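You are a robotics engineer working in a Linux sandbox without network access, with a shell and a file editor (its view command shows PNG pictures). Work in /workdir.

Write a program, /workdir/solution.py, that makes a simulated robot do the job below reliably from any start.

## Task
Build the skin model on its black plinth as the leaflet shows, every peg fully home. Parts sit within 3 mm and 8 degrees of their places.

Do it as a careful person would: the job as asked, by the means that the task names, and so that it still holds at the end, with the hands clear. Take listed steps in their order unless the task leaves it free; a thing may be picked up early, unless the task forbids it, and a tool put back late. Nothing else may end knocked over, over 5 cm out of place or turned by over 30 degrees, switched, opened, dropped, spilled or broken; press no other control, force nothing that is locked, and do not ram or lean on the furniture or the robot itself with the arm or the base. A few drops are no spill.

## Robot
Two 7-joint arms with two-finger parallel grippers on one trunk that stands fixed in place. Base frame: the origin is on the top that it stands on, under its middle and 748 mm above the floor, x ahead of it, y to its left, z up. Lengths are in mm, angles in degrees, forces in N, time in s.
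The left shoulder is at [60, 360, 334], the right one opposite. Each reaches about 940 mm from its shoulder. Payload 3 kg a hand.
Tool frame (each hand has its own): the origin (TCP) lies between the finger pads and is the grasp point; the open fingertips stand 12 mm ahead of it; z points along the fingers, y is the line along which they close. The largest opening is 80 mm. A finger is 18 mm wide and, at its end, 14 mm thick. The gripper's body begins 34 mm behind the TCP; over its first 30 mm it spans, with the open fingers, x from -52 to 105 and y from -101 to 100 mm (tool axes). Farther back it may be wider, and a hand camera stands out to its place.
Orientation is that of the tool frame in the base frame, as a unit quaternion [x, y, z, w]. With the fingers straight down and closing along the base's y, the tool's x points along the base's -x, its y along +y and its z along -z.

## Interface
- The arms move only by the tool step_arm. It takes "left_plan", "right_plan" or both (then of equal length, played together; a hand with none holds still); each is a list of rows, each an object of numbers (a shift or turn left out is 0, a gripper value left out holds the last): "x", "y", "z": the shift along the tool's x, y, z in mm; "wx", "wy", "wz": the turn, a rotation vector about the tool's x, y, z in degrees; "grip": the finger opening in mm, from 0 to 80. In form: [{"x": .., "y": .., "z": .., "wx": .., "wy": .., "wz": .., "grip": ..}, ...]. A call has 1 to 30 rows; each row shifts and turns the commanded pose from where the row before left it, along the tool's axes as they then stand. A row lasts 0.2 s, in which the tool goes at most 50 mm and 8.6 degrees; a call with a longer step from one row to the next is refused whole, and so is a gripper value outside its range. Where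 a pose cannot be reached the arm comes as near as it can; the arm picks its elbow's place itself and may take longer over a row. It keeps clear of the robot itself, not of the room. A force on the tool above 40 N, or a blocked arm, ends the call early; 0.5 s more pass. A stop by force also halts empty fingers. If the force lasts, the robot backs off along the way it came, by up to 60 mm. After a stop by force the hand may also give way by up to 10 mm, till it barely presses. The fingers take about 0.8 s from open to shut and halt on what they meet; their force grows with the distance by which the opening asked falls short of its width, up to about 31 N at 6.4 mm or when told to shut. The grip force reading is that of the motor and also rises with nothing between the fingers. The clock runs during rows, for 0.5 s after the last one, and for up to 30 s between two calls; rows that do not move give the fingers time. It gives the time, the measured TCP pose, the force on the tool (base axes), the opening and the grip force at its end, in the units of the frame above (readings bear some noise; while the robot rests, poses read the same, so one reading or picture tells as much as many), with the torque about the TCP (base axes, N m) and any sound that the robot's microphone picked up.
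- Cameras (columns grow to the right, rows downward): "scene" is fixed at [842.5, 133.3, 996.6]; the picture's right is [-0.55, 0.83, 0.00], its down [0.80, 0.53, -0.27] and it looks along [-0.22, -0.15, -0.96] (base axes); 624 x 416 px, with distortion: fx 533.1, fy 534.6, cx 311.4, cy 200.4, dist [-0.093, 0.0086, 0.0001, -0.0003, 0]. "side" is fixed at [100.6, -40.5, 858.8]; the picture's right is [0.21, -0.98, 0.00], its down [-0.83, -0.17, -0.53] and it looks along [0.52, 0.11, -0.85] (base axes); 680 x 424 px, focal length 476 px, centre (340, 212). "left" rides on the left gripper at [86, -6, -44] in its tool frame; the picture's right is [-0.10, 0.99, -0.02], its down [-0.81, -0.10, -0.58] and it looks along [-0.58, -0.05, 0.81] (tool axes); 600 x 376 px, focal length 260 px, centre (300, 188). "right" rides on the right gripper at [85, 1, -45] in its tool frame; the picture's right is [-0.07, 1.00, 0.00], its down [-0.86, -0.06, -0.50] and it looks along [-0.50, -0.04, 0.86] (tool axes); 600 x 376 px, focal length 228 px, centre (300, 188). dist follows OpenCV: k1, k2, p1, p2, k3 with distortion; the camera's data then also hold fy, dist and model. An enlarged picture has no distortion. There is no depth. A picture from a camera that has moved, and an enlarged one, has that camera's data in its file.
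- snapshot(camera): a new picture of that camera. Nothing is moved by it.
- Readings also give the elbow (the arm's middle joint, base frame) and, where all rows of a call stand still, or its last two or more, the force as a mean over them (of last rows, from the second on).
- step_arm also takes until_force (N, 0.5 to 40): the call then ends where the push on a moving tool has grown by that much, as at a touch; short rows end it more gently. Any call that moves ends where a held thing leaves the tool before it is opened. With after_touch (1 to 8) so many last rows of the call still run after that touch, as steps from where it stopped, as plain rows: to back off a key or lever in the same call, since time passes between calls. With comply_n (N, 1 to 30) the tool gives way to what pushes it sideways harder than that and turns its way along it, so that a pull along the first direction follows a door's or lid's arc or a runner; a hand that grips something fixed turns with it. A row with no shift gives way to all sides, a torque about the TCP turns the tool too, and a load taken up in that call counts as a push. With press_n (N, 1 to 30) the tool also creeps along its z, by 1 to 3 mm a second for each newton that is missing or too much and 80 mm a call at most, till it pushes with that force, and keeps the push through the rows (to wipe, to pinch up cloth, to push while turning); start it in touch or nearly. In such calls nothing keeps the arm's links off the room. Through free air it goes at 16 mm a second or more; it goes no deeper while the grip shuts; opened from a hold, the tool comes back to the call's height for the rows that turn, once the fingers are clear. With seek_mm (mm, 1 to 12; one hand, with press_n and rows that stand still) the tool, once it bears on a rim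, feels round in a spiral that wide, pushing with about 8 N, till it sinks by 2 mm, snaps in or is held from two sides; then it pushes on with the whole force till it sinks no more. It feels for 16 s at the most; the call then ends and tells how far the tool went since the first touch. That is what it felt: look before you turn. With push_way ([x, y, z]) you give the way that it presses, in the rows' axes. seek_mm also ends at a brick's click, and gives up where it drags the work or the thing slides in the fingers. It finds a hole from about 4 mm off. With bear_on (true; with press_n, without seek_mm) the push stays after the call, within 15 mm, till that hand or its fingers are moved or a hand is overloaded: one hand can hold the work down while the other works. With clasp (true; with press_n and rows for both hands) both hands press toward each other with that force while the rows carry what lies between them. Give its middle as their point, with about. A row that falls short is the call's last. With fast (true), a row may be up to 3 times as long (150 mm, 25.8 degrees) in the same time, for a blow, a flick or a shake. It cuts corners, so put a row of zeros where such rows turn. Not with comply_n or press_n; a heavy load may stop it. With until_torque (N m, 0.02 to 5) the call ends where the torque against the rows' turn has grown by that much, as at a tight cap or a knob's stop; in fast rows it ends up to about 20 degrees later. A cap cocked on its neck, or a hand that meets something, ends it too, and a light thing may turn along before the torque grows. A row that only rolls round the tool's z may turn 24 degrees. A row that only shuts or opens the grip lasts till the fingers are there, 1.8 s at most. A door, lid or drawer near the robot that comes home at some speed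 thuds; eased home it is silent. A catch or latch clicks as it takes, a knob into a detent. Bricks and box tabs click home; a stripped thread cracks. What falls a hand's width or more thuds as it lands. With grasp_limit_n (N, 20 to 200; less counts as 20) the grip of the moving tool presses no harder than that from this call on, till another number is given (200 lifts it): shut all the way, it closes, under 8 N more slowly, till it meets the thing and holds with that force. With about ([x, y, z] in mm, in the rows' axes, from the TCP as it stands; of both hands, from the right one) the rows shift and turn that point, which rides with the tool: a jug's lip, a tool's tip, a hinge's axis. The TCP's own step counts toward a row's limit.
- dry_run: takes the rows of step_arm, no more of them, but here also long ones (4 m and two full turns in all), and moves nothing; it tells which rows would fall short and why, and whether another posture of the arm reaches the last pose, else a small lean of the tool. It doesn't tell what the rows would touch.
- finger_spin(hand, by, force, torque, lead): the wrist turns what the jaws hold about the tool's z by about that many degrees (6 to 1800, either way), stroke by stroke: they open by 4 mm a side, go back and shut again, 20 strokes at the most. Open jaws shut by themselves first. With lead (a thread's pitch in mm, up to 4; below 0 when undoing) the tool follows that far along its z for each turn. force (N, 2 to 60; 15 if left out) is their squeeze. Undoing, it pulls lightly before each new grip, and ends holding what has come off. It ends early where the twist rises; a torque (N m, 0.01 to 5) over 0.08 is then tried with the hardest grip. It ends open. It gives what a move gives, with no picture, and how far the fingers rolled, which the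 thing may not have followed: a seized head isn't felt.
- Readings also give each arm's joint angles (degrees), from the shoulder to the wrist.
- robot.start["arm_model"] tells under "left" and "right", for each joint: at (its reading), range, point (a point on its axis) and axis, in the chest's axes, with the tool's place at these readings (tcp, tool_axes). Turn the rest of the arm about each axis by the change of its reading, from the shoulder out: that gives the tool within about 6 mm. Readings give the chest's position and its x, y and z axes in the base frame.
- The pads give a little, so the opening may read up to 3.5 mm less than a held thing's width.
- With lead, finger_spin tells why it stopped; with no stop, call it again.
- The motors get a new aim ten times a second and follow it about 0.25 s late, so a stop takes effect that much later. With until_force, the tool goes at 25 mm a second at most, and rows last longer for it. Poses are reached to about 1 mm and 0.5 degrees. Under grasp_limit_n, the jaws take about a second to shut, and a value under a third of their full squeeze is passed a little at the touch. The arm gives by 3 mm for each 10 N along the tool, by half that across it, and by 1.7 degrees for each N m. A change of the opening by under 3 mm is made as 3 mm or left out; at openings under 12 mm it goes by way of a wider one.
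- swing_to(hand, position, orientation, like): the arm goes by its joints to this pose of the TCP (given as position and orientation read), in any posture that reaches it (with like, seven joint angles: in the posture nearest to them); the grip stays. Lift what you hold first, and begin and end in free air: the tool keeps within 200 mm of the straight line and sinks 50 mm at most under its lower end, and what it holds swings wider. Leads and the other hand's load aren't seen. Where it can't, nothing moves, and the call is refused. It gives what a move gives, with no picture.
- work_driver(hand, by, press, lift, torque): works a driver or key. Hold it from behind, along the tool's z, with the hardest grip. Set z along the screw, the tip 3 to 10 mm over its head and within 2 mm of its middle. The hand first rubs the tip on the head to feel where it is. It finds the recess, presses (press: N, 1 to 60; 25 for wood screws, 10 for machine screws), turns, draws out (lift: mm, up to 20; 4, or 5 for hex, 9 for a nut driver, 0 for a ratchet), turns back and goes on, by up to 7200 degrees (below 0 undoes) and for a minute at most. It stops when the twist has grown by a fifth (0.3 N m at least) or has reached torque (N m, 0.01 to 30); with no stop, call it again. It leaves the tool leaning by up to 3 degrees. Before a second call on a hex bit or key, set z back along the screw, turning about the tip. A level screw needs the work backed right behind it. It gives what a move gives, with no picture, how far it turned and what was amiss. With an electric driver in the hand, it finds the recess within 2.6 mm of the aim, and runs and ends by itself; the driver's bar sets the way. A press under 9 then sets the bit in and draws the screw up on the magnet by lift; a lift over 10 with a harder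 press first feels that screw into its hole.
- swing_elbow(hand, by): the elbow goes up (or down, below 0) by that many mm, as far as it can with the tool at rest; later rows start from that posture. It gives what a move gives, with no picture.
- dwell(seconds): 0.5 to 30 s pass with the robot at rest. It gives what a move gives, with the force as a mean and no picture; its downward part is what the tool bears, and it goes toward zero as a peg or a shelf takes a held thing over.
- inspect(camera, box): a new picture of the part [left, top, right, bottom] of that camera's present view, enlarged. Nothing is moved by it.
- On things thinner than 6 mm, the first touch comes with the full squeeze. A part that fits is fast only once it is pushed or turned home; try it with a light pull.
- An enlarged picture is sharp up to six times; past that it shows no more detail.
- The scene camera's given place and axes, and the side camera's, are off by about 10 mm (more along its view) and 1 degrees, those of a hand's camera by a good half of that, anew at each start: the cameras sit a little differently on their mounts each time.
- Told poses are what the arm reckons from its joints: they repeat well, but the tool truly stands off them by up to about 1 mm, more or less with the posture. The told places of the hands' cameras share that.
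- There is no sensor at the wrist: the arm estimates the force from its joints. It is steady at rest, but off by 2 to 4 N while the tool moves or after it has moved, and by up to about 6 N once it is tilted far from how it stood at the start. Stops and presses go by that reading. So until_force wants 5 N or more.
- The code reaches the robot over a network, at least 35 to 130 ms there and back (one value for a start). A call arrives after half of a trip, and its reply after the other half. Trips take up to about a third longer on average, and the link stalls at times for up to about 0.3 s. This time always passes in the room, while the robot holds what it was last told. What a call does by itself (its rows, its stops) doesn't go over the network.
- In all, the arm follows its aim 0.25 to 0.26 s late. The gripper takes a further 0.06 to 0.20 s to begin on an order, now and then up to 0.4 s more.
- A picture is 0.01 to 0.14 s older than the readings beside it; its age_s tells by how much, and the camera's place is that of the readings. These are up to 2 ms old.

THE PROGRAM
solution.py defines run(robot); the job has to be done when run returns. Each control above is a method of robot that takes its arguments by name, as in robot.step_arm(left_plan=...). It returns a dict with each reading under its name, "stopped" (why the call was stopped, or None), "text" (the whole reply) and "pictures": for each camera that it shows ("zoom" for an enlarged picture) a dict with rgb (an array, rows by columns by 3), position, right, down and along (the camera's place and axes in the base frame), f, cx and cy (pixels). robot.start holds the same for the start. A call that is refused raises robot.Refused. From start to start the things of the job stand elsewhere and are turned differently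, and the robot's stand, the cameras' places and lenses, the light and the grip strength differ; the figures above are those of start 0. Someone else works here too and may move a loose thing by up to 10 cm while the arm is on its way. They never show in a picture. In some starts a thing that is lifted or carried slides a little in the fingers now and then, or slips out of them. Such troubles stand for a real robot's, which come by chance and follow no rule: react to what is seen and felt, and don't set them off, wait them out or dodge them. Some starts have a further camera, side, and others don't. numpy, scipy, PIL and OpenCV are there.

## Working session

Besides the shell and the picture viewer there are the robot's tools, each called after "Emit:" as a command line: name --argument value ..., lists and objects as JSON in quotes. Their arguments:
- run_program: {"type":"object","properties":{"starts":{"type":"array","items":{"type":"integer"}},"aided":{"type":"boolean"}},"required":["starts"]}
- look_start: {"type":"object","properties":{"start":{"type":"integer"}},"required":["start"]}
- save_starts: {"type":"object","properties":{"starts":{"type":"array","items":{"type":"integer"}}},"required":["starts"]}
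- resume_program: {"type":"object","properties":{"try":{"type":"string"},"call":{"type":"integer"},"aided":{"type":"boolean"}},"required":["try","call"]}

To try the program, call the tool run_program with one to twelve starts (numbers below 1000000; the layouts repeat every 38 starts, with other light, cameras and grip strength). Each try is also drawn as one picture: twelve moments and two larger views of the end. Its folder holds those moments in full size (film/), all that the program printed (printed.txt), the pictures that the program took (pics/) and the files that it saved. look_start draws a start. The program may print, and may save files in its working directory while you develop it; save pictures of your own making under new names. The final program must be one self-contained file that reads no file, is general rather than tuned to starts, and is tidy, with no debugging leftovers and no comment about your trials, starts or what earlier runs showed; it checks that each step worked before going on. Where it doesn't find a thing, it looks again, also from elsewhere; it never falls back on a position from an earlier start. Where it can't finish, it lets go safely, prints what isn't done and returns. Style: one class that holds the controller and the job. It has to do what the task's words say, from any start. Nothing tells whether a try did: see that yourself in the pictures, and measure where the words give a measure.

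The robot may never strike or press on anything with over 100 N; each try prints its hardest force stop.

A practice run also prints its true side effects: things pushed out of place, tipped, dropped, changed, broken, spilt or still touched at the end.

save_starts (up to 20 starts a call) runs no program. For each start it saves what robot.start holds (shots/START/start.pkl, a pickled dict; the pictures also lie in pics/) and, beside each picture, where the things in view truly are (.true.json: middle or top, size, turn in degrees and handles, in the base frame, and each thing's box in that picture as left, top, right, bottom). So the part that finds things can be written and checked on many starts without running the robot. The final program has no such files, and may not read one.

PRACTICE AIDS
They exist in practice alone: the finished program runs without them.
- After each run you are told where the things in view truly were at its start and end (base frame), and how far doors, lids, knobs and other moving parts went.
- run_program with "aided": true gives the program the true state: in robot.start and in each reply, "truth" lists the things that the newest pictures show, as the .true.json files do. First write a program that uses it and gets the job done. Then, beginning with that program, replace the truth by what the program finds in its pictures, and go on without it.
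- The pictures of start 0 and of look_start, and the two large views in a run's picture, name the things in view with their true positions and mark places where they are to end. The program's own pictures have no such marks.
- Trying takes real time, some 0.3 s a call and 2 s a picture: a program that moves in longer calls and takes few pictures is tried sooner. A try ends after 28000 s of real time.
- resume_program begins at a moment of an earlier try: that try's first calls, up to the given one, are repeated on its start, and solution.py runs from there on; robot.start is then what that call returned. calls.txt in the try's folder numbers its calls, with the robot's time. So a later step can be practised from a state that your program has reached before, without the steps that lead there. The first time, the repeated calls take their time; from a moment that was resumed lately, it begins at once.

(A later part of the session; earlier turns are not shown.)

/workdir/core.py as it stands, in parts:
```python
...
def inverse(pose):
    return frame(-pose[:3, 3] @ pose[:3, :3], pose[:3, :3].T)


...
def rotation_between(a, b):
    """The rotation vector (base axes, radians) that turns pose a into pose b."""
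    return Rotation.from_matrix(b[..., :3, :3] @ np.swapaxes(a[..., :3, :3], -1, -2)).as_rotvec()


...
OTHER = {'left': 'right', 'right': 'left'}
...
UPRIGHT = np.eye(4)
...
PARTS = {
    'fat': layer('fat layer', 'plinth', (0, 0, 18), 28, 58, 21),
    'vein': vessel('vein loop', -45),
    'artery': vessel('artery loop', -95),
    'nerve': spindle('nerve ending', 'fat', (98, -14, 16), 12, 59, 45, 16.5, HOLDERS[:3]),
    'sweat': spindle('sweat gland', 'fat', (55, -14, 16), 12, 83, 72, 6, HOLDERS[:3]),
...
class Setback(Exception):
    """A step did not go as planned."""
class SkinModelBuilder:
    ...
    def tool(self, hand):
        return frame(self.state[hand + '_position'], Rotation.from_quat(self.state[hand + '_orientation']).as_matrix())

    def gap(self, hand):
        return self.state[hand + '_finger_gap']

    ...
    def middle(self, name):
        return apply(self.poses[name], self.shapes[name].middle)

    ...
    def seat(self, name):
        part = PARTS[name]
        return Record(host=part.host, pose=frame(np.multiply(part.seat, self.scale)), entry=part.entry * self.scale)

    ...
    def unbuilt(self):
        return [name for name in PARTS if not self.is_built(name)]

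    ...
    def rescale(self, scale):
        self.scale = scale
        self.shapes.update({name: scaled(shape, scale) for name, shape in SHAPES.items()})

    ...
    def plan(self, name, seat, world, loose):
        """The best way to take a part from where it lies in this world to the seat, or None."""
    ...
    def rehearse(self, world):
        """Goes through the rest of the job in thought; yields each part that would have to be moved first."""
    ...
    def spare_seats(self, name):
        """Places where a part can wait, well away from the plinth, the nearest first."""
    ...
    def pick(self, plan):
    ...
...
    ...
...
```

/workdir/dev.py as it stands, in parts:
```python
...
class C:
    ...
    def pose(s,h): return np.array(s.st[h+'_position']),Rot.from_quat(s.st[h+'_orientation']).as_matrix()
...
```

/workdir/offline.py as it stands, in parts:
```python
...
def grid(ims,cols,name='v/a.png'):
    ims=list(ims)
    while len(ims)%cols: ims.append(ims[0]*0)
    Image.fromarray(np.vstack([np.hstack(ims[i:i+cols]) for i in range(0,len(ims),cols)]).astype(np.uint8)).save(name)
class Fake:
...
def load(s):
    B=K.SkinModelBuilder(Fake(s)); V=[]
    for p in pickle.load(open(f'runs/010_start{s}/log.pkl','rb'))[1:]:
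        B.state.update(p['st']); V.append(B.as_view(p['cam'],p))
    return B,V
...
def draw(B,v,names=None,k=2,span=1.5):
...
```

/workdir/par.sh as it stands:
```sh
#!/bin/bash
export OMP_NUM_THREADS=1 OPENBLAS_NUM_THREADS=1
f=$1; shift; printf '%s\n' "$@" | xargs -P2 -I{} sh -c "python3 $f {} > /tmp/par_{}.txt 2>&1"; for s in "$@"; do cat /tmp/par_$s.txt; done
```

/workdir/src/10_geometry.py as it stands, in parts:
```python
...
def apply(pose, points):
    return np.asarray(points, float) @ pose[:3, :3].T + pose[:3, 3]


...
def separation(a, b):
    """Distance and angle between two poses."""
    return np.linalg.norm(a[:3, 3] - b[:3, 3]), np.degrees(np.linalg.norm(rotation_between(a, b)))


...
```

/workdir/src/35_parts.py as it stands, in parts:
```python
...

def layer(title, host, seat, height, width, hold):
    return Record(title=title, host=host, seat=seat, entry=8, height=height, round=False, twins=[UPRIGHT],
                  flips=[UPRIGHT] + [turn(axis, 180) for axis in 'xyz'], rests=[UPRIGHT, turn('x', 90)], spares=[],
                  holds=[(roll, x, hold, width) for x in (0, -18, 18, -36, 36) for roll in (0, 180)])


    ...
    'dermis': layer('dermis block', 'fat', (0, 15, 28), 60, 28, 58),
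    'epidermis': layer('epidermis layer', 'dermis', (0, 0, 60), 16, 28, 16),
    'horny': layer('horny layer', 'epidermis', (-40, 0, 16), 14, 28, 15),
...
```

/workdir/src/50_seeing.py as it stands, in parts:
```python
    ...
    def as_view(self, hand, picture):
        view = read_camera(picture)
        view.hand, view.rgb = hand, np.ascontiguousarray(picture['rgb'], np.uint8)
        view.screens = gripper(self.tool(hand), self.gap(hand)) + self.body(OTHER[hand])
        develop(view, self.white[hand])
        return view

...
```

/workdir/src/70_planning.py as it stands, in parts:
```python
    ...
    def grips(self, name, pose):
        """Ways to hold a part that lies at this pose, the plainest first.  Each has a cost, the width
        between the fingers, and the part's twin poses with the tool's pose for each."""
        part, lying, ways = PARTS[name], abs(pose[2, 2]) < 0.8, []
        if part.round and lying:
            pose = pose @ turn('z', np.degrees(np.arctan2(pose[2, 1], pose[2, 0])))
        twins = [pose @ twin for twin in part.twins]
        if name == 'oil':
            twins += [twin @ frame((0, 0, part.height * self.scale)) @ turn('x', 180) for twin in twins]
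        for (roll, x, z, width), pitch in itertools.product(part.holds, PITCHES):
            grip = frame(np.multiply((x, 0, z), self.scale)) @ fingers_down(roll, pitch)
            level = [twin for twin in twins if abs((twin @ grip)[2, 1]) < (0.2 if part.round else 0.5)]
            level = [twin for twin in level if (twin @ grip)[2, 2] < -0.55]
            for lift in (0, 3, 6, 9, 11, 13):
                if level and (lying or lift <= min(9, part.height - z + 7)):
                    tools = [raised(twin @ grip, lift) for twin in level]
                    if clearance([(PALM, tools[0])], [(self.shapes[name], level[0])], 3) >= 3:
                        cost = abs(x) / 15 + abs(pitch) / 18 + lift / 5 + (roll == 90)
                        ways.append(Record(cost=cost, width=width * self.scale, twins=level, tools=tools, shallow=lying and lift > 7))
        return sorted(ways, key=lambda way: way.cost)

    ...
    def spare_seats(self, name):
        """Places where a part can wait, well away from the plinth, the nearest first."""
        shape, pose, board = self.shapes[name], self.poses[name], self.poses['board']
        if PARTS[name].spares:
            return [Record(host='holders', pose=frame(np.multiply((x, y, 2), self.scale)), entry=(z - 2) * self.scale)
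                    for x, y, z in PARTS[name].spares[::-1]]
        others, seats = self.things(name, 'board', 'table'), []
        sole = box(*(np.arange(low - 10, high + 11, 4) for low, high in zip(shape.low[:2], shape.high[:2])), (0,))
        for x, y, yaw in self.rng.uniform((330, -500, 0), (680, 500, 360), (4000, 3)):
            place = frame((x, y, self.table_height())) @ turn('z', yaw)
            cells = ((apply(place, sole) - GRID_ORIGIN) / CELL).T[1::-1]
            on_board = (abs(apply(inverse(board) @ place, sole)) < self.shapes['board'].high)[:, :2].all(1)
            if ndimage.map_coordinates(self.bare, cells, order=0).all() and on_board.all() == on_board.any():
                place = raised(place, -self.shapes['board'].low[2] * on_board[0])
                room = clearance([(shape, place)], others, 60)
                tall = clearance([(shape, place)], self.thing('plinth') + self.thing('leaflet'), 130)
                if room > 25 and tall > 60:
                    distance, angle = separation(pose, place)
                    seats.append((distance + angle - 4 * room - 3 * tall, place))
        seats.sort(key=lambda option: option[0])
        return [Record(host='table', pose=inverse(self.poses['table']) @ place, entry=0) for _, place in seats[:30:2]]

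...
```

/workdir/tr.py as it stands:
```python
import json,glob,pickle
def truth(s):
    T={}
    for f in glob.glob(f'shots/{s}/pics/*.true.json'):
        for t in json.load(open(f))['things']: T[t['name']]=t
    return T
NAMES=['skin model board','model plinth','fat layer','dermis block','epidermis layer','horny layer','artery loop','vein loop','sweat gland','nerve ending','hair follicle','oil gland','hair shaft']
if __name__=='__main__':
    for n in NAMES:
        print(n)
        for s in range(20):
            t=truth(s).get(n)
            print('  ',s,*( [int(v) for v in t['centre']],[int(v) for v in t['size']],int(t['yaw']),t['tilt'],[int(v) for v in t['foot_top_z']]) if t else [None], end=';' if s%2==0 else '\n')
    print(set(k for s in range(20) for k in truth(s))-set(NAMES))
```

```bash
            self.measure(name, seat, np.vstack([self.joint_bounds(name, seat), self.bounds(name, 0)]))
            if self.is_seated(name, seat):
                return
            self.go(hand, raised(self.tool(hand), self.tool_over(seat, seat.entry + 14)[2, 3] - self.tool(hand)[2, 3]), pace=6)
        raise Setback(f'the {PARTS[name].title} does not go home')

    def set_down(self, pose):
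        """Carries the load to over this pose and lowers it until it rests."""
        tool = pose @ inverse(self.load.pose)
        self.carry(raised(tool, CARRY_ROOM + 1))
        self.move(self.load.hand, raised(tool, -8), pace=2, until_force=7)

    def release(self, opening):
        hand, self.load = self.load.hand, None
        self.set_grip(hand, opening)

    def transfer(self, plan):
        """Takes a part to its seat, lets go and checks that it stays there."""
        name, hand, seat = plan.name, plan.hand, plan.seat
        self.pick(plan)
        if seat.entry:
            self.insert(plan)
        else:
            self.set_down(self.poses[seat.host] @ seat.pose)
        self.release(plan.place.opening)
        clear = self.overhead(self.tool(hand), height_range(self.thing(name))[1] - self.table_height() + 20)
        self.go(hand, clear, pace=10)
        if seat.entry:
            self.measure(name, seat, np.vstack([self.joint_bounds(name, seat), self.bounds(name, 0)]))
            if not self.is_seated(name, seat):
                raise Setback(f'the {PARTS[name].title} did not stay home')
            self.park(OTHER[hand])
        else:
            self.locate_closely(hand, name, [])

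    def set_aside(self, name, waiting=()):
        """Moves a part out of the way, and before it any that keep the hand from it."""
        plan = self.plan_aside(name)
        if plan and plan.in_way and not plan.in_way & set(waiting):
            for other in sorted(plan.in_way):
                self.set_aside(other, (name, *waiting))
            plan = self.plan_aside(name)
        if not plan or plan.in_way:
            raise Setback(f'there is no room to take hold of the {PARTS[name].title}')
        self.transfer(plan)

    def assemble(self):
        """Makes room for all that is still to be built, then builds it in order."""
        for _ in PARTS:
            hindrance = next(self.rehearse(self.poses), None)
            if not hindrance:
                break
            self.set_aside(hindrance)
        for name in self.unbuilt():
            if name not in self.poses:
                raise Setback(f'the {PARTS[name].title} is not to be seen')
            plan = self.plan(name, self.seat(name), self.poses, [])
            if not plan:
                raise Setback(f'there is no room to fit the {PARTS[name].title}')
            self.transfer(plan)

    def let_go(self):
        """Puts back whatever is held and takes both hands away."""
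        with contextlib.suppress(Setback):
            if self.load:
                self.set_down(self.load.origin)
        self.load = None
        for hand in HANDS:
            if self.state[hand + '_finger_force'] > 3:
                self.set_grip(hand, min(self.gap(hand) + 12, 80))
        for hand in sorted(HANDS, key=lambda hand: self.gap(hand), reverse=True):
            self.park(hand)

    def build(self):
        for _ in range(ROUNDS):
            try:
                self.let_go()
                self.survey()
                if not self.unbuilt():
                    print('The skin model is built.')
                    return
                self.assemble()
            except Setback as setback:
                print(f'Looking again, as {setback}.')
        with contextlib.suppress(Setback):
            self.let_go()
        print('Not fitted:', ', '.join(PARTS[name].title for name in self.unbuilt()) or 'nothing')


def run(robot):
    SkinModelBuilder(robot).build()
E
python3 - <<'E'
p='/workdir/src/10_geometry.py'; s=open(p).read(); s=s.replace("import itertools","import contextlib\nimport itertools"); open(p,'w').write(s)
p='/workdir/src/40_class.py'; s=open(p).read(); s=s.replace("PARKING =","CARRY_ROOM = 24         # kept between a load and all else\nPITCHES = (0, 12, -12, 25, -25, 45, -45, 60, -60, 75, -75)\nROUNDS = 10             # of looking over the table and building on\nPARKING ="); open(p,'w').write(s)
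p='/workdir/offline.py'; s=open(p).read()
s=s.replace("def load(s):","    def snapshot(s,camera): return s.start\ndef load(s):")
s+='''
def world(s):
    B=K.SkinModelBuilder(Fake(s)); T=truth(s); tp,sc=tposes(s); B.rescale(sc); B.poses=tp
    for n in K.PARTS:
        t=T[TN[n]]
        if n not in tp:
            R=K.turn('z',t['yaw'])@K.turn('x',t['tilt'] if t['tilt']>45 else 0); tp[n]=K.frame(t['centre'])@R@K.frame(-sc*K.SHAPES[n].middle)
    tp['table']=K.frame((0,0,tp['plinth'][2,3]-8*sc))
    l=[t for k,t in T.items() if 'leaflet' in k]
    c=l[0]['centre'] if l else (220,0)
    tp['leaflet']=K.frame((c[0]+100,c[1],tp['table'][2,3]))
    g=K.grid_points(np.argwhere(np.ones(K.GRID_SIZE[::-1])),0); B.table=B.bare=((abs(g[:,1])<480)&(g[:,0]<tp['board'][0,3]+175)).reshape(K.GRID_SIZE[::-1])
    return B
def pdesc(p):
    if not p: return None
    g=K.inverse(p.pose)@p.pick.tool
    return '%s %s c%.1f x%.0f z%.0f p%.0f o%.0f/%.0f %s'%(p.name,p.hand[0],p.cost,g[0,3],g[2,3],np.degrees(np.arccos(np.clip(-g[2,2],-1,1))),p.pick.opening-p.way.width,p.place.opening-p.way.width,p.in_way or '')
'''
open(p,'w').write(s)
E
./build.sh; cat > t2.py <<'E'
from offline import *
import sys
for s in map(int,sys.argv[1:]):
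    B=world(s); w=dict(B.poses); loose=list(K.PARTS); t=time.time(); out=[]
    while loose:
        n=loose.pop(0); seat=B.seat(n); p=B.plan(n,seat,w,loose); w[n]=w[seat.host]@seat.pose
        if not p or p.cost>2.5 or s==0: out.append(pdesc(p) or n+' NONE')
    print(s,'%.0fs'%(time.time()-t),'; '.join(out))
E
time ./par.sh t2.py 0 1 2 3 4 5 6 7
```

```text
0 4s fat r c4.3 x0 z29 p0 o16/16 ; vein l c0.3 x0 z60 p0 o16/16 ; artery l c0.4 x0 z60 p0 o16/16 ; nerve l c0.1 x0 z43 p0 o16/16 ; sweat l c0.1 x0 z68 p0 o16/16 ; follicle l c0.2 x0 z64 p0 o16/16 ; oil l c1.1 x0 z14 p0 o16/16 ; hair l c0.4 x0 z68 p0 o16/16 ; dermis l c4.5 x-17 z55 p12 o16/16 ; epidermis r c7.4 x34 z21 p12 o16/16 ; horny NONE
1 5s dermis NONE; epidermis l c5.3 x-17 z18 p25 o16/16 ; horny NONE
2 8s artery l c2.5 x0 z64 p0 o16/16 ; dermis l c5.1 x-17 z54 p12 o16/16 ; epidermis r c7.3 x-17 z21 p25 o16/16 ; horny NONE
3 5s artery l c4.7 x0 z56 p12 o16/8 ; dermis r c5.3 x35 z57 p12 o16/16 ; epidermis NONE; horny NONE
4 6s dermis r c4.2 x-17 z56 p12 o16/16 ; epidermis r c6.2 x-17 z18 p25 o16/16 ; horny NONE
5 9s fat r c6.8 x17 z29 p0 o16/16 ; artery l c3.4 x0 z67 p0 o16/16 ; dermis l c4.0 x-17 z56 p12 o16/16 ; epidermis l c5.6 x-17 z18 p25 o16/16 ; horny NONE
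6 4s vein l c19.4 x0 z51 p75 o16/16 {'follicle'}; dermis l c4.0 x-17 z55 p12 o16/16 ; epidermis NONE; horny NONE
7 4s vein NONE; dermis r c4.0 x-18 z57 p12 o16/16 ; epidermis NONE; horny NONE
real	0m26.683s
user	0m49.133s
sys	0m0.301s
```

```bash
cd /workdir && df -h . | tail -1; ls runs/010_start3/pics | head -12; cat > debug.py <<'E'


import time as _time, pickle as _pickle, copy as _copy, traceback as _tb
np.set_printoptions(precision=1, suppress=True, linewidth=200)
def _d(a, b):
    o = inverse(a) @ b
    return np.r_[o[:3, 3], np.degrees(rotation_between(UPRIGHT, o))]
class Debug(SkinModelBuilder):
    def __init__(s, r):
        s.t0 = _time.time(); s.f = open('dbg.txt', 'w'); s.meta = []; s.marks = []; s.ncall = 0
        super().__init__(r)
        _pickle.dump({k: v for k, v in r.start.items() if k != 'pictures'}, open('start.pkl', 'wb'))
    def log(s, *a): print('%4d %4d #%d' % (_time.time() - s.t0, s.state['time'], len(s.meta)), *a, file=s.f, flush=True)
    def mem(s): return _copy.deepcopy({k: v for k, v in vars(s).items() if k not in ('robot', 'f', 'meta', 'marks', 'shapes', 'state', 'arms', 'table', 'bare')} | {'state': {k: v for k, v in s.state.items() if k.startswith(('left', 'right', 'time'))}})
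    def as_view(s, hand, p):
        s.meta.append((hand, {k: v for k, v in p.items() if k != 'rgb'}, s.mem()))
        return super().as_view(hand, p)
    def command(s, control, **k):
        def c(**k):
            r = control(**k); h = k.get('hand') or ('left' if 'left_plan' in k else 'right')
            if r['stopped']: s.log('   stop', h, r['stopped'][:75], np.array(r[h + '_position']), np.array(r[h + '_ft_force']))
            return r
        return super().command(c, **k)
    def survey(s, *a):
        s.log('survey'); super().survey(*a); s.log('surveyed; missing', [n for n in PARTS if n not in s.poses], 'unbuilt', s.unbuilt())
        s.marks.append(('survey', len(s.meta), s.mem(), s.table, s.bare))
    def detect(s, views, n):
        r = super().detect(views, n); s.log('   detect', n, *([s.middle(n), 'up %.2f' % s.poses[n][2, 2], 'cred %.2f' % s.credibility(views, n)] if n in s.poses else ['NONE'])); return r
    def is_still_there(s, views, n):
        r = super().is_still_there(views, n); c = s.credibility(views, n)
        if not r or c < .5: s.log('   still', n, r, '%.2f' % c)
        return r
    def transfer(s, p):
        g = inverse(p.pose) @ p.pick.tool
        s.log('PLAN %s->%s %s c%.1f x%.0f z%.0f p%.0f o%.0f/%.0f' % (p.name, p.seat.host, p.hand, p.cost, g[0, 3], g[2, 3], np.degrees(np.arccos(np.clip(-g[2, 2], -1, 1))), p.pick.opening, p.place.opening), s.middle(p.name))
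        super().transfer(p)
    def locate_closely(s, hand, n, views):
        a = s.poses[n]; super().locate_closely(hand, n, views); s.log('   close', _d(a, s.poses[n]), '%.2f' % s.credibility(views[-1:], n))
    def credibility(s, views, n):
        s.cred = super().credibility(views, n); return s.cred
    def watch(s, hand, *a):
        super().watch(hand, *a); s.log('   watch', s.tool(hand)[:3, 3], 'gap', s.gap(OTHER[hand]))
    def measure(s, n, seat, *a):
        p = s.poses[n]
        try: return super().measure(n, seat, *a)
        finally: s.log('   meas', _d(p, s.poses[n]), 'seat', _d(s.poses[seat.host] @ seat.pose, s.poses[n]), '%.2f' % s.cred)
_si = Setback.__init__
def run(robot):
    b = Debug(robot)
    Setback.__init__ = lambda e, *a: (b.log('SETBACK', *a), _si(e, *a))[1]
    try: b.build()
    except Exception: b.log(_tb.format_exc()); print(_tb.format_exc()[-600:])
    finally:
        b.log('end'); _pickle.dump((b.meta, b.marks), open('meta.pkl', 'wb'))
E
cat > build.sh <<'E'
#!/bin/bash
cd /workdir && cat src/*.py > core.py && python3 -c "import core" && cat core.py debug.py $1 > solution.py
E
echo "ROUNDS=3" > /tmp/x.py; ./build.sh /tmp/x.py
```

```text
/dev/vda        252G  1.9G   80G   3% /
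000_left.json
000_left.png
000_right.json
000_right.png
000_scene.json
000_scene.png
000_side.json
000_side.png
003_zoom.json
003_zoom.png
006_left.json
006_left.png
```

Emit:
run_program --starts '[4,0]'

```text
start 4: the program ran to its end; ended at 259 s after 132 calls; force stops 0; side effects: none; picture: runs/011_start4/film.png
truly, at the start (base frame, mm): fat layer middle [604.0, -316.0, 20.0], turned 24.0 degrees; dermis block middle [557.0, -181.0, 36.0], turned 12.0 degrees; epidermis layer middle [444.0, 0.0, 15.0], turned -90.0 degrees; horny layer middle [509.0, -13.0, 11.0], turned -76.0 degrees; artery loop middle [405.0, 245.0, 37.0], turned 178.0 degrees; vein loop middle [647.0, 146.0, 37.0], turned -88.0 degrees; sweat gland middle [550.0, 202.0, 43.0], turned 142.0 degrees; nerve ending middle [691.0, 194.0, 24.0], turned 25.0 degrees; hair follicle middle [578.0, 299.0, 41.0], turned -79.0 degrees; oil gland middle [352.0, 256.0, 2.0], turned 59.0 degrees; hair shaft middle [439.0, 185.0, 49.0], turned 127.0 degrees; model plinth middle [591.0, -8.0, 16.0], turned 93.0 degrees; skin model board middle [553.0, -10.0, 16.0], turned 93.0 degrees; skin model leaflet middle [245.0, -110.0, 128.0], turned 88.0 degrees; red lead middle [417.0, 468.0, -2.0]; red plug middle [480.0, 564.0, 2.0], turned -136.0 degrees
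truly, at the end (base frame, mm): fat layer middle [604.0, -316.0, 20.0], turned 24.0 degrees; dermis block middle [557.0, -181.0, 36.0], turned 12.0 degrees; epidermis layer middle [444.0, 0.0, 15.0], turned -90.0 degrees; horny layer middle [369.0, 359.0, 4.0], turned -10.0 degrees; artery loop middle [405.0, 245.0, 37.0], turned 178.0 degrees; vein loop middle [647.0, 146.0, 37.0], turned -88.0 degrees; sweat gland middle [550.0, 202.0, 43.0], turned 142.0 degrees; nerve ending middle [691.0, 194.0, 24.0], turned 25.0 degrees; hair follicle middle [578.0, 299.0, 41.0], turned -79.0 degrees; oil gland middle [352.0, 256.0, 2.0], turned 59.0 degrees; hair shaft middle [439.0, 185.0, 49.0], turned 127.0 degrees; red plug middle [408.0, 575.0, 2.0], turned 155.0 degrees; red plug middle [480.0, 564.0, 2.0], turned -136.0 degrees; black lead middle [361.0, -606.0, -1.0]; red lead middle [417.0, 468.0, -2.0]; blue lead middle [295.0, 551.0, 4.0]
Looking again, as the fat layer is no longer where it was.
Looking again, as the fat layer is not to be seen.
Looking again, as the fat layer is not to be seen.
Not fitted: fat layer, vein loop, artery loop, nerve ending, sweat gland, hair follicle, oil gland, hair shaft, dermis block, epidermis layer, horny layer

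start 0: the program ran to its end; ended at 209 s after 106 calls; force stops 0; side effects: none; picture: runs/011_start0/film.png
truly, at the start (base frame, mm): fat layer middle [555.0, -249.0, 16.0], turned 163.0 degrees; dermis block middle [516.0, -116.0, 31.0], turned -16.0 degrees; epidermis layer middle [372.0, 201.0, 8.0], turned 82.0 degrees; horny layer middle [461.0, 59.0, 7.0], turned -77.0 degrees; artery loop middle [610.0, 291.0, 33.0], turned 23.0 degrees; vein loop middle [667.0, 359.0, 33.0], turned -149.0 degrees; sweat gland middle [649.0, -2.0, 39.0], turned -53.0 degrees; nerve ending middle [663.0, 293.0, 27.0], turned 84.0 degrees; hair follicle middle [485.0, 338.0, 36.0], turned -25.0 degrees; oil gland middle [570.0, 414.0, -2.0], turned -119.0 degrees; hair shaft middle [445.0, 261.0, 45.0], turned 86.0 degrees; model plinth middle [554.0, 63.0, 11.0], turned 86.0 degrees; skin model board middle [517.0, 65.0, 12.0], turned 86.0 degrees; red lead middle [502.0, 582.0, -5.0]; blue lead middle [390.0, 566.0, -5.0]; red plug middle [536.0, 666.0, -2.0], turned 16.0 degrees
truly, at the end (base frame, mm): fat layer middle [555.0, -249.0, 16.0], turned 163.0 degrees; dermis block middle [516.0, -116.0, 31.0], turned -16.0 degrees; epidermis layer middle [372.0, 201.0, 8.0], turned 82.0 degrees; horny layer middle [461.0, 59.0, 7.0], turned -77.0 degrees; artery loop middle [610.0, 291.0, 33.0], turned 23.0 degrees; vein loop middle [667.0, 359.0, 33.0], turned -149.0 degrees; sweat gland middle [649.0, -2.0, 39.0], turned -53.0 degrees; nerve ending middle [663.0, 293.0, 27.0], turned 84.0 degrees; hair follicle middle [485.0, 338.0, 36.0], turned -25.0 degrees; oil gland middle [570.0, 414.0, -2.0], turned -119.0 degrees; hair shaft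 middle [445.0, 261.0, 45.0], turned 86.0 degrees; yellow plug middle [408.0, -539.0, -2.0], turned -137.0 degrees; yellow plug middle [362.0, -530.0, -2.0], turned -149.0 degrees; blue lead middle [390.0, 566.0, -5.0]; black plug middle [297.0, -510.0, -2.0], turned -15.0 degrees; red lead middle [502.0, 582.0, -5.0]
Looking again, as there is no room to take hold of the epidermis layer.
Looking again, as the fat layer is not to be seen.
Looking again, as the fat layer is not to be seen.
Not fitted: fat layer, vein loop, artery loop, nerve ending, sweat gland, hair follicle, oil gland, hair shaft, dermis block, epidermis layer, horny layer
```

```bash
cd /workdir && cut -c1-170 runs/011_start4/dbg.txt; grep -v detect runs/011_start0/dbg.txt | cut -c1-150; grep "detect [fde]" runs/011_start0/dbg.txt
cat >> offline.py <<'E'
import glob,copy,os
class Run:
    def __init__(s,d):
        s.d=d=glob.glob(f'runs/{d}')[0]; s.meta,s.marks=pickle.load(open(d+'/meta.pkl','rb')); s.start=pickle.load(open(d+'/start.pkl','rb'))
        s.files=sorted((f for f in glob.glob(d+'/pics/*.png')),key=lambda f:int(os.path.basename(f).split('_')[0]))[-len(s.meta):]
        s.B=K.SkinModelBuilder(s)
    def snapshot(s,camera): return Fake(0).start
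    def at(s,i,mem=None):
        m=copy.deepcopy(mem or s.meta[i][2]); s.B.state.update(m.pop('state')); vars(s.B).update(m); s.B.rescale(s.B.scale)
        for k in s.marks:
            if k[1]<=i: s.B.table,s.B.bare=k[3:5]
        return s.B
    def view(s,i):
        s.at(i); h,p,_=s.meta[i]; return s.B.as_view(h,dict(p,rgb=np.array(Image.open(s.files[i]).convert('RGB'))))
    def views(s,a,b):
        V=[s.view(i) for i in range(a,b)]; return s.at(a),V
E
```

```text
   4    5 #0 survey
  50   53 #16    detect fat [ 603.3 -316.1   20.3] up 1.00 cred 0.80
  54   53 #16    detect dermis [ 556.6 -181.1   35.6] up 1.00 cred 0.92
  61   53 #16    detect epidermis [443.9  -0.4  14.2] up 1.00 cred 0.87
  66   53 #16    detect horny [508.4 -13.    9.2] up 1.00 cred 0.79
  74   53 #16    detect vein [646.2 145.6  35.9] up 1.00 cred 0.71
  83   53 #16    detect artery [404.9 245.   36.1] up 1.00 cred 0.69
  86   53 #16    detect sweat [549.8 202.   43.2] up 1.00 cred 0.83
  88   53 #16    detect follicle [577.4 298.4  40. ] up 1.00 cred 0.75
  91   53 #16    detect oil [352.3 255.8   2.2] up 1.00 cred 0.86
 115   53 #16    detect nerve [690.4 193.9  23.5] up 1.00 cred 0.73
 121   53 #16    detect hair [439.1 184.7  48.2] up 1.00 cred 0.89
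 123   53 #16 surveyed; missing [] unbuilt ['fat', 'vein', 'artery', 'nerve', 'sweat', 'follicle', 'oil', 'hair', 'dermis', 'epidermis', 'horny']
 140   53 #16 PLAN horny->table left c3.8 x-0 z17 p0 o43/43 [508.2 -12.9   9.1]
 162   86 #17    close [ 0.2  1.5  0.5 -0.   0.1  0.7] 0.68
 170   95 #19    close [-0.  -0.1  0.1  0.  -0.5 -0.1] 0.42
 195  110 #19    stop left stopped in row 15 (left hand): the force on the tool changed by as much as  [370.1 358.5  11.3] [-3.1  1.3  1.8]
 198  116 #20    close [-0.4  0.5  2.3 -0.3  0.8  0.4] 0.72
 206  116 #20 PLAN fat->plinth right c0.3 x-0 z20 p0 o72/72 [ 603.4 -316.2   20.2]
 218  132 #21 SETBACK the fat layer is no longer where it was
 219  134 #21 survey
 264  180 #37    still vein False 0.26
 264  180 #37    still artery False 0.30
 265  180 #37    still nerve False 0.21
 265  180 #37    still sweat False 0.25
 265  180 #37    still follicle False 0.21
 265  180 #37    still oil False 0.28
 265  180 #37    still hair False 0.15
 266  180 #37    still dermis False 0.18
 266  180 #37    still epidermis False 0.25
 266  180 #37    still horny False 0.22
 274  180 #37    detect fat NONE
 280  180 #37    detect dermis NONE
 291  180 #37    detect epidermis NONE
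 297  180 #37    detect horny NONE
 309  180 #37    detect vein NONE
 319  180 #37    detect artery NONE
 325  180 #37    detect sweat NONE
 328  180 #37    detect follicle NONE
 332  180 #37    detect oil NONE
 350  180 #37    detect nerve NONE
 365  180 #37    detect hair NONE
 365  180 #37 surveyed; missing ['fat', 'vein', 'artery', 'nerve', 'sweat', 'follicle', 'oil', 'hair', 'dermis', 'epidermis', 'horny'] unbuilt ['fat', 'vein', 'artery', '
 365  180 #37 SETBACK the fat layer is not to be seen
 365  180 #37 survey
 438  259 #53    detect fat NONE
 445  259 #53    detect dermis NONE
 450  259 #53    detect epidermis NONE
 456  259 #53    detect horny NONE
 469  259 #53    detect vein NONE
 476  259 #53    detect artery NONE
 481  259 #53    detect sweat NONE
 485  259 #53    detect follicle NONE
 489  259 #53    detect oil NONE
 506  259 #53    detect nerve NONE
 520  259 #53    detect hair NONE
 520  259 #53 surveyed; missing ['fat', 'vein', 'artery', 'nerve', 'sweat', 'follicle', 'oil', 'hair', 'dermis', 'epidermis', 'horny'] unbuilt ['fat', 'vein', 'artery', '
 520  259 #53 SETBACK the fat layer is not to be seen
 520  259 #53 end
   4    5 #0 survey
 125   55 #16 surveyed; missing [] unbuilt ['fat', 'vein', 'artery', 'nerve', 'sweat', 'follicle', 'oil', 'hair', 'dermis', 'epidermis', 'horny']
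 133   55 #16 SETBACK there is no room to take hold of the epidermis layer
 133   55 #16 survey
 198  133 #32    still fat False 0.25
 198  133 #32    still vein False 0.13
 199  133 #32    still artery False 0.13
 199  133 #32    still nerve False 0.16
 199  133 #32    still sweat False 0.14
 200  133 #32    still follicle False 0.14
 200  133 #32    still oil False 0.18
 200  133 #32    still hair False 0.10
 200  133 #32    still dermis False 0.16
 200  133 #32    still epidermis False 0.22
 201  133 #32    still horny False 0.17
 284  133 #32 surveyed; missing ['fat', 'vein', 'artery', 'nerve', 'sweat', 'follicle', 'oil', 'hair', 'dermis', 'epidermis', 'horny'] unbuilt ['fat',
 284  133 #32 SETBACK the fat layer is not to be seen
 284  133 #32 survey
 431  209 #48 surveyed; missing ['fat', 'vein', 'artery', 'nerve', 'sweat', 'follicle', 'oil', 'hair', 'dermis', 'epidermis', 'horny'] unbuilt ['fat',
 431  209 #48 SETBACK the fat layer is not to be seen
 431  209 #48 end
  54   55 #16    detect fat [ 555.1 -249.1   17. ] up 1.00 cred 0.70
  58   55 #16    detect dermis [ 516.2 -116.4   32. ] up 1.00 cred 0.87
  60   55 #16    detect epidermis [371.9 200.3   6.9] up 0.97 cred 0.82
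  86   55 #16    detect follicle [484.9 338.   36.5] up 1.00 cred 0.74
 207  133 #32    detect fat NONE
 212  133 #32    detect dermis NONE
 217  133 #32    detect epidermis NONE
 245  133 #32    detect follicle NONE
 358  209 #48    detect fat NONE
 362  209 #48    detect dermis NONE
 367  209 #48    detect epidermis NONE
 397  209 #48    detect follicle NONE
```

```bash
cd /workdir && python3 - <<'E'
p='src/50_seeing.py'; s=open(p).read()
s=s.replace('''        view.hand, view.rgb = hand''','''        view.pose = view.pose @ self.mount_error[hand]
        view.hand, view.rgb = hand''')
open(p,'w').write(s)
E
./build.sh /tmp/x.py; cat > t3.py <<'E'
from offline import *
R=Run('011_start0'); B=R.at(16,R.marks[0][2]); print(B.poses['leaflet'].round(2), B.poses['epidermis'].round(2),B.middle('hair'))
print(list(B.rehearse(B.poses)))
S=B.spare_seats('epidermis'); print(len(S))
for s in S[:3]: print(s.pose[:3,3],pdesc(B.plan('epidermis',s,B.poses,B.unbuilt())))
B,V=R.views(0,16);B=R.at(16,R.marks[0][2])
for v in V: v.pose=v.pose@B.mount_error[v.hand]
grid([cv2.resize(np.dstack([(B.bare*150+B.table*100).astype(np.uint8).T]*3),(900,564)),draw(B,V[4],k=1.5)],2)
E
python3 t3.py
```

```text
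[[  0.99   0.13   0.   313.61]
 [ -0.13   0.99   0.    12.69]
 [  0.     0.     1.    -8.62]
 [  0.     0.     0.     1.  ]] [[  0.13  -0.96  -0.24 374.67]
 [  0.99   0.13   0.02 199.98]
 [  0.02  -0.24   0.97  -4.12]
 [  0.     0.     0.     1.  ]] [445.68 260.74  44.74]
['epidermis', 'horny']
15
[400.01 477.11   0.  ] None
[352.   454.42   0.  ] None
[500.54 483.1    0.  ] None
```

View /workdir/v/a.png

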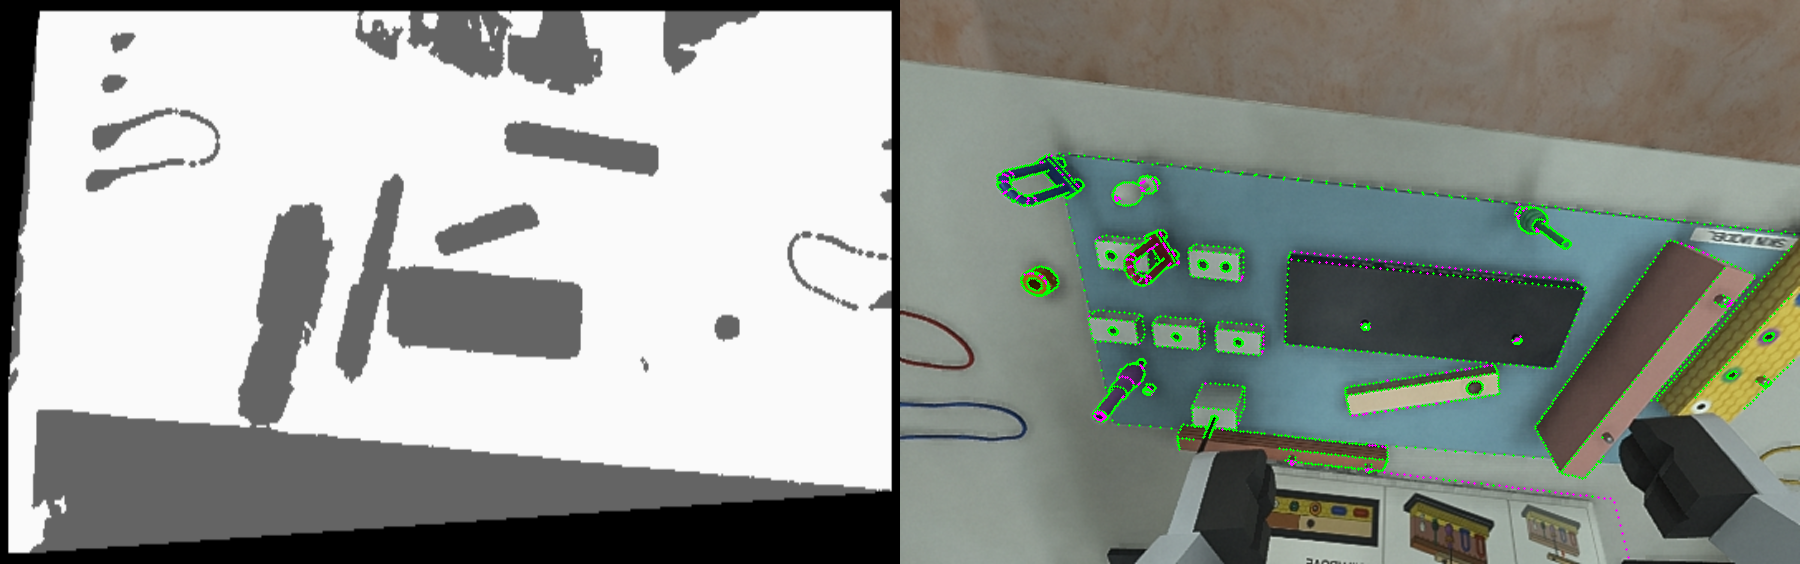

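```bash
cd /workdir && python3 - <<'E'
p='src/35_parts.py'; s=open(p).read()
s=s.replace("def layer(title, host, seat, height, width, hold):","def layer(title, host, seat, height, width, hold, by_stud=()):")
s=s.replace("for roll in (0, 180)])","for roll in (0, 180)] + list(by_stud))")
s=s.replace("16, 28, 16),","16, 28, 16,\n                       [(roll, -10, 29.5, 7.8) for roll in range(0, 360, 15)]),")
open(p,'w').write(s)
p='src/70_planning.py'; s=open(p).read()
s=s.replace('''            for lift in (0, 3, 6, 9, 11, 13):
                if level and (lying or lift <= min(9, part.height - z + 7)):
''','''            by_stud = z - 12 > part.height
            most = 0 if by_stud else 13 if lying else min(9, part.height - z + 7)
            for lift in (0, 3, 6, 9, 11, 13):
                if level and lift <= most and not (by_stud and pitch):
''')
s=s.replace("lift / 5 + (roll == 90)","lift / 5 + (width != part.holds[0][3]) + 3 * by_stud")
s=s.replace("tools=tools, shallow=lying and lift > 7))","tools=tools,\n                                           shallow=by_stud or lying and lift > 7))")
s=s.replace('''            on_board = (abs(apply(inverse(board) @ place, sole)) < self.shapes['board'].high)[:, :2].all(1)
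            if ndimage''','''            spots, edge = apply(inverse(board) @ place, sole)[:, :2], self.shapes['board'].high[:2]
            on_board = (abs(spots) < edge).all(1)
            if spots[:, 1].min() > -edge[1] and ndimage''')
s=s.replace("others, 60)","others, 50)").replace("seats.append((distance + angle - 4 * room - 3 * tall, place))","distance += separation(self.poses['plinth'], place)[0]\n                    seats.append((distance + angle - 4 * room - 5 * tall, place))")
open(p,'w').write(s)
E
./build.sh /tmp/x.py; cat > t2.py <<'E'
from offline import *
import sys
for s in map(int,sys.argv[1:]):
    B=world(s); t=time.time(); out=[]
    def tr(p):
        B.poses[p.name]=B.poses[p.seat.host]@p.seat.pose
        aside=p.seat.host in('table','holders')
        if aside or p.cost>4.9: out.append(pdesc(p)+('->%s'%B.middle(p.name)[:2].round() if aside else ''))
    B.transfer=tr
    try: B.assemble()
    except K.Setback as e: out.append('FAIL '+str(e))
    print(s,'%.0fs'%(time.time()-t),'; '.join(out))
E
time ./par.sh t2.py $(seq 0 19)
```

```text
0 23s horny l c1.8 x0 z17 p0 o16/16 ->[426. 438.]; epidermis r c6.4 x-9 z28 p0 o16/16 
1 45s dermis l c2.1 x0 z56 p25 o16/16 ->[336. 406.]; horny r c1.7 x0 z17 p0 o16/16 ->[ 607. -379.]; epidermis l c5.1 x-17 z18 p25 o16/16 
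2 35s horny l c1.7 x0 z17 p0 o16/16 ->[423. 392.]; dermis l c5.1 x-17 z54 p12 o16/16 ; epidermis l c6.5 x-9 z27 p0 o16/16 
3 20s horny l c1.1 x0 z18 p0 o16/16 ->[516. 390.]; dermis r c5.3 x35 z57 p12 o16/16 ; epidermis r c5.6 x-10 z29 p0 o16/16 
4 29s horny l c2.4 x0 z17 p0 o8/16 ->[465. 360.]; epidermis r c6.0 x-17 z18 p25 o16/16 
5 40s horny r c4.0 x0 z20 p0 o8/16 ->[ 532. -306.]; fat r c6.8 x17 z29 p0 o16/16 ; epidermis l c5.5 x-17 z18 p25 o16/16 
6 41s follicle l c0.2 x0 z65 p0 o16/16 ->[463. 359.]; epidermis r c5.7 x-10 z28 p0 o16/16 ->[ 544. -344.]; horny l c1.4 x0 z17 p0 o16/16 ->[409.  33.]; vein l c9.4 x0 z51 p75 o16/16 ; FAIL there is no room to fit the horny layer
7 1s FAIL there is no room to take hold of the vein loop
8 1s FAIL there is no room to take hold of the vein loop
9 18s horny r c2.2 x0 z17 p0 o8/16 ->[ 557. -202.]; epidermis l c6.4 x-10 z28 p0 o16/16 
10 11s FAIL there is no room to take hold of the epidermis layer
11 2s FAIL there is no room to take hold of the hair follicle
12 21s horny r c0.9 x0 z17 p0 o16/16 ->[435. -59.]; epidermis r c6.0 x-10 z28 p0 o16/16 
13 21s horny r c3.5 x0 z18 p0 o16/16 ->[ 469. -454.]; epidermis l c7.7 x-10 z29 p0 o16/16 
14 23s horny r c4.3 x-34 z17 p0 o16/16 ->[ 516. -359.]
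15 38s dermis r c0.2 x0 z53 p0 o16/16 ->[ 469. -454.]; horny r c1.5 x0 z17 p0 o16/16 ->[ 411. -151.]; dermis r c5.3 x-17 z53 p12 o16/16 ; epidermis l c8.2 x-9 z27 p0 o16/16 ; horny l c6.6 x0 z17 p12 o16/16 
16 37s horny l c7.9 x36 z21 p25 o16/16 ->[376. 426.]; epidermis l c5.9 x-18 z19 p25 o16/16 
17 14s dermis l c5.4 x-18 z57 p12 o16/16 ; epidermis r c4.9 x-18 z19 p25 o16/16 
18 31s horny r c2.3 x0 z17 p0 o16/16 ->[ 579. -343.]; vein l c9.4 x0 z50 p75 o16/16 ; epidermis r c5.5 x34 z18 p12 o16/16 
19 27s horny r c5.8 x0 z20 p12 o8/16 ->[ 335. -362.]; epidermis l c7.0 x-10 z28 p0 o16/16 
real	4m4.117s
user	8m3.868s
sys	0m0.960s
```

Emit:
run_program --starts '[4,0]'

```text
start 4: the program ran to its end; ended at 507 s after 360 calls; force stops 0; side effects: the hand isn't clear of skin follicle; picture: runs/012_start4/film.png
truly, at the start (base frame, mm): fat layer middle [604.0, -316.0, 20.0], turned 24.0 degrees; dermis block middle [557.0, -181.0, 36.0], turned 12.0 degrees; epidermis layer middle [444.0, 0.0, 15.0], turned -90.0 degrees; horny layer middle [509.0, -13.0, 11.0], turned -76.0 degrees; artery loop middle [405.0, 245.0, 37.0], turned 178.0 degrees; vein loop middle [647.0, 146.0, 37.0], turned -88.0 degrees; sweat gland middle [550.0, 202.0, 43.0], turned 142.0 degrees; nerve ending middle [691.0, 194.0, 24.0], turned 25.0 degrees; hair follicle middle [578.0, 299.0, 41.0], turned -79.0 degrees; oil gland middle [352.0, 256.0, 2.0], turned 59.0 degrees; hair shaft middle [439.0, 185.0, 49.0], turned 127.0 degrees; model plinth middle [591.0, -8.0, 16.0], turned 93.0 degrees; skin model board middle [553.0, -10.0, 16.0], turned 93.0 degrees; skin model leaflet middle [245.0, -110.0, 128.0], turned 88.0 degrees; red lead middle [417.0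, 468.0, -2.0]; red plug middle [480.0, 564.0, 2.0], turned -136.0 degrees
truly, at the end (base frame, mm): fat layer middle [591.0, -8.0, 38.0], turned 93.0 degrees; dermis block middle [557.0, -181.0, 36.0], turned 12.0 degrees; epidermis layer middle [444.0, 0.0, 15.0], turned -90.0 degrees; horny layer middle [456.0, 354.0, 4.0], turned -156.0 degrees; artery loop middle [610.0, -98.0, 70.0], turned 93.0 degrees; vein loop middle [607.0, -50.0, 70.0], turned -87.0 degrees; sweat gland middle [602.0, 46.0, 76.0], turned 143.0 degrees; nerve ending middle [599.0, 87.0, 64.0], turned 4.0 degrees; hair follicle middle [604.0, 1.0, 73.0], turned -127.0 degrees; oil gland middle [605.0, 1.0, 89.0], turned -4.0 degrees; hair shaft middle [439.0, 185.0, 49.0], turned 127.0 degrees; model plinth middle [591.0, -8.0, 16.0], turned 93.0 degrees; skin model board middle [553.0, -10.0, 16.0], turned 93.0 degrees; skin model leaflet middle [245.0, -110.0, 128.0], turned 88.0 degrees; red lead middle [417.0, 468.0, -2.0]
Looking again, as the left hand fell short of its aim.
Looking again, as the left hand fell short of its aim.
Looking again, as the left hand fell short of its aim.
Not fitted: hair follicle, oil gland, hair shaft, dermis block, epidermis layer, horny layer

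start 0: the program ran to its end; ended at 187 s after 106 calls; force stops 0; side effects: none; picture: runs/012_start0/film.png
truly, at the start (base frame, mm): fat layer middle [555.0, -249.0, 16.0], turned 163.0 degrees; dermis block middle [516.0, -116.0, 31.0], turned -16.0 degrees; epidermis layer middle [372.0, 201.0, 8.0], turned 82.0 degrees; horny layer middle [461.0, 59.0, 7.0], turned -77.0 degrees; artery loop middle [610.0, 291.0, 33.0], turned 23.0 degrees; vein loop middle [667.0, 359.0, 33.0], turned -149.0 degrees; sweat gland middle [649.0, -2.0, 39.0], turned -53.0 degrees; nerve ending middle [663.0, 293.0, 27.0], turned 84.0 degrees; hair follicle middle [485.0, 338.0, 36.0], turned -25.0 degrees; oil gland middle [570.0, 414.0, -2.0], turned -119.0 degrees; hair shaft middle [445.0, 261.0, 45.0], turned 86.0 degrees; model plinth middle [554.0, 63.0, 11.0], turned 86.0 degrees; skin model board middle [517.0, 65.0, 12.0], turned 86.0 degrees; red lead middle [502.0, 582.0, -5.0]; blue lead middle [390.0, 566.0, -5.0]; red plug middle [536.0, 666.0, -2.0], turned 16.0 degrees
truly, at the end (base frame, mm): fat layer middle [555.0, -249.0, 16.0], turned 163.0 degrees; dermis block middle [516.0, -116.0, 31.0], turned -16.0 degrees; epidermis layer middle [372.0, 201.0, 8.0], turned 82.0 degrees; horny layer middle [461.0, 59.0, 7.0], turned -77.0 degrees; artery loop middle [610.0, 291.0, 33.0], turned 23.0 degrees; vein loop middle [667.0, 359.0, 33.0], turned -149.0 degrees; sweat gland middle [649.0, -2.0, 39.0], turned -53.0 degrees; nerve ending middle [663.0, 293.0, 27.0], turned 84.0 degrees; hair follicle middle [485.0, 338.0, 36.0], turned -25.0 degrees; oil gland middle [570.0, 414.0, -2.0], turned -119.0 degrees; hair shaft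 middle [445.0, 261.0, 45.0], turned 86.0 degrees; yellow plug middle [408.0, -539.0, -2.0], turned -137.0 degrees; yellow plug middle [362.0, -530.0, -2.0], turned -149.0 degrees; blue lead middle [390.0, 566.0, -5.0]; black plug middle [297.0, -510.0, -2.0], turned -15.0 degrees; red lead middle [502.0, 582.0, -5.0]
Looking again, as there is no room to take hold of the epidermis layer.
Looking again, as there is no room to take hold of the epidermis layer.
Looking again, as there is no room to take hold of the epidermis layer.
Not fitted: fat layer, vein loop, artery loop, nerve ending, sweat gland, hair follicle, oil gland, hair shaft, dermis block, epidermis layer, horny layer
```

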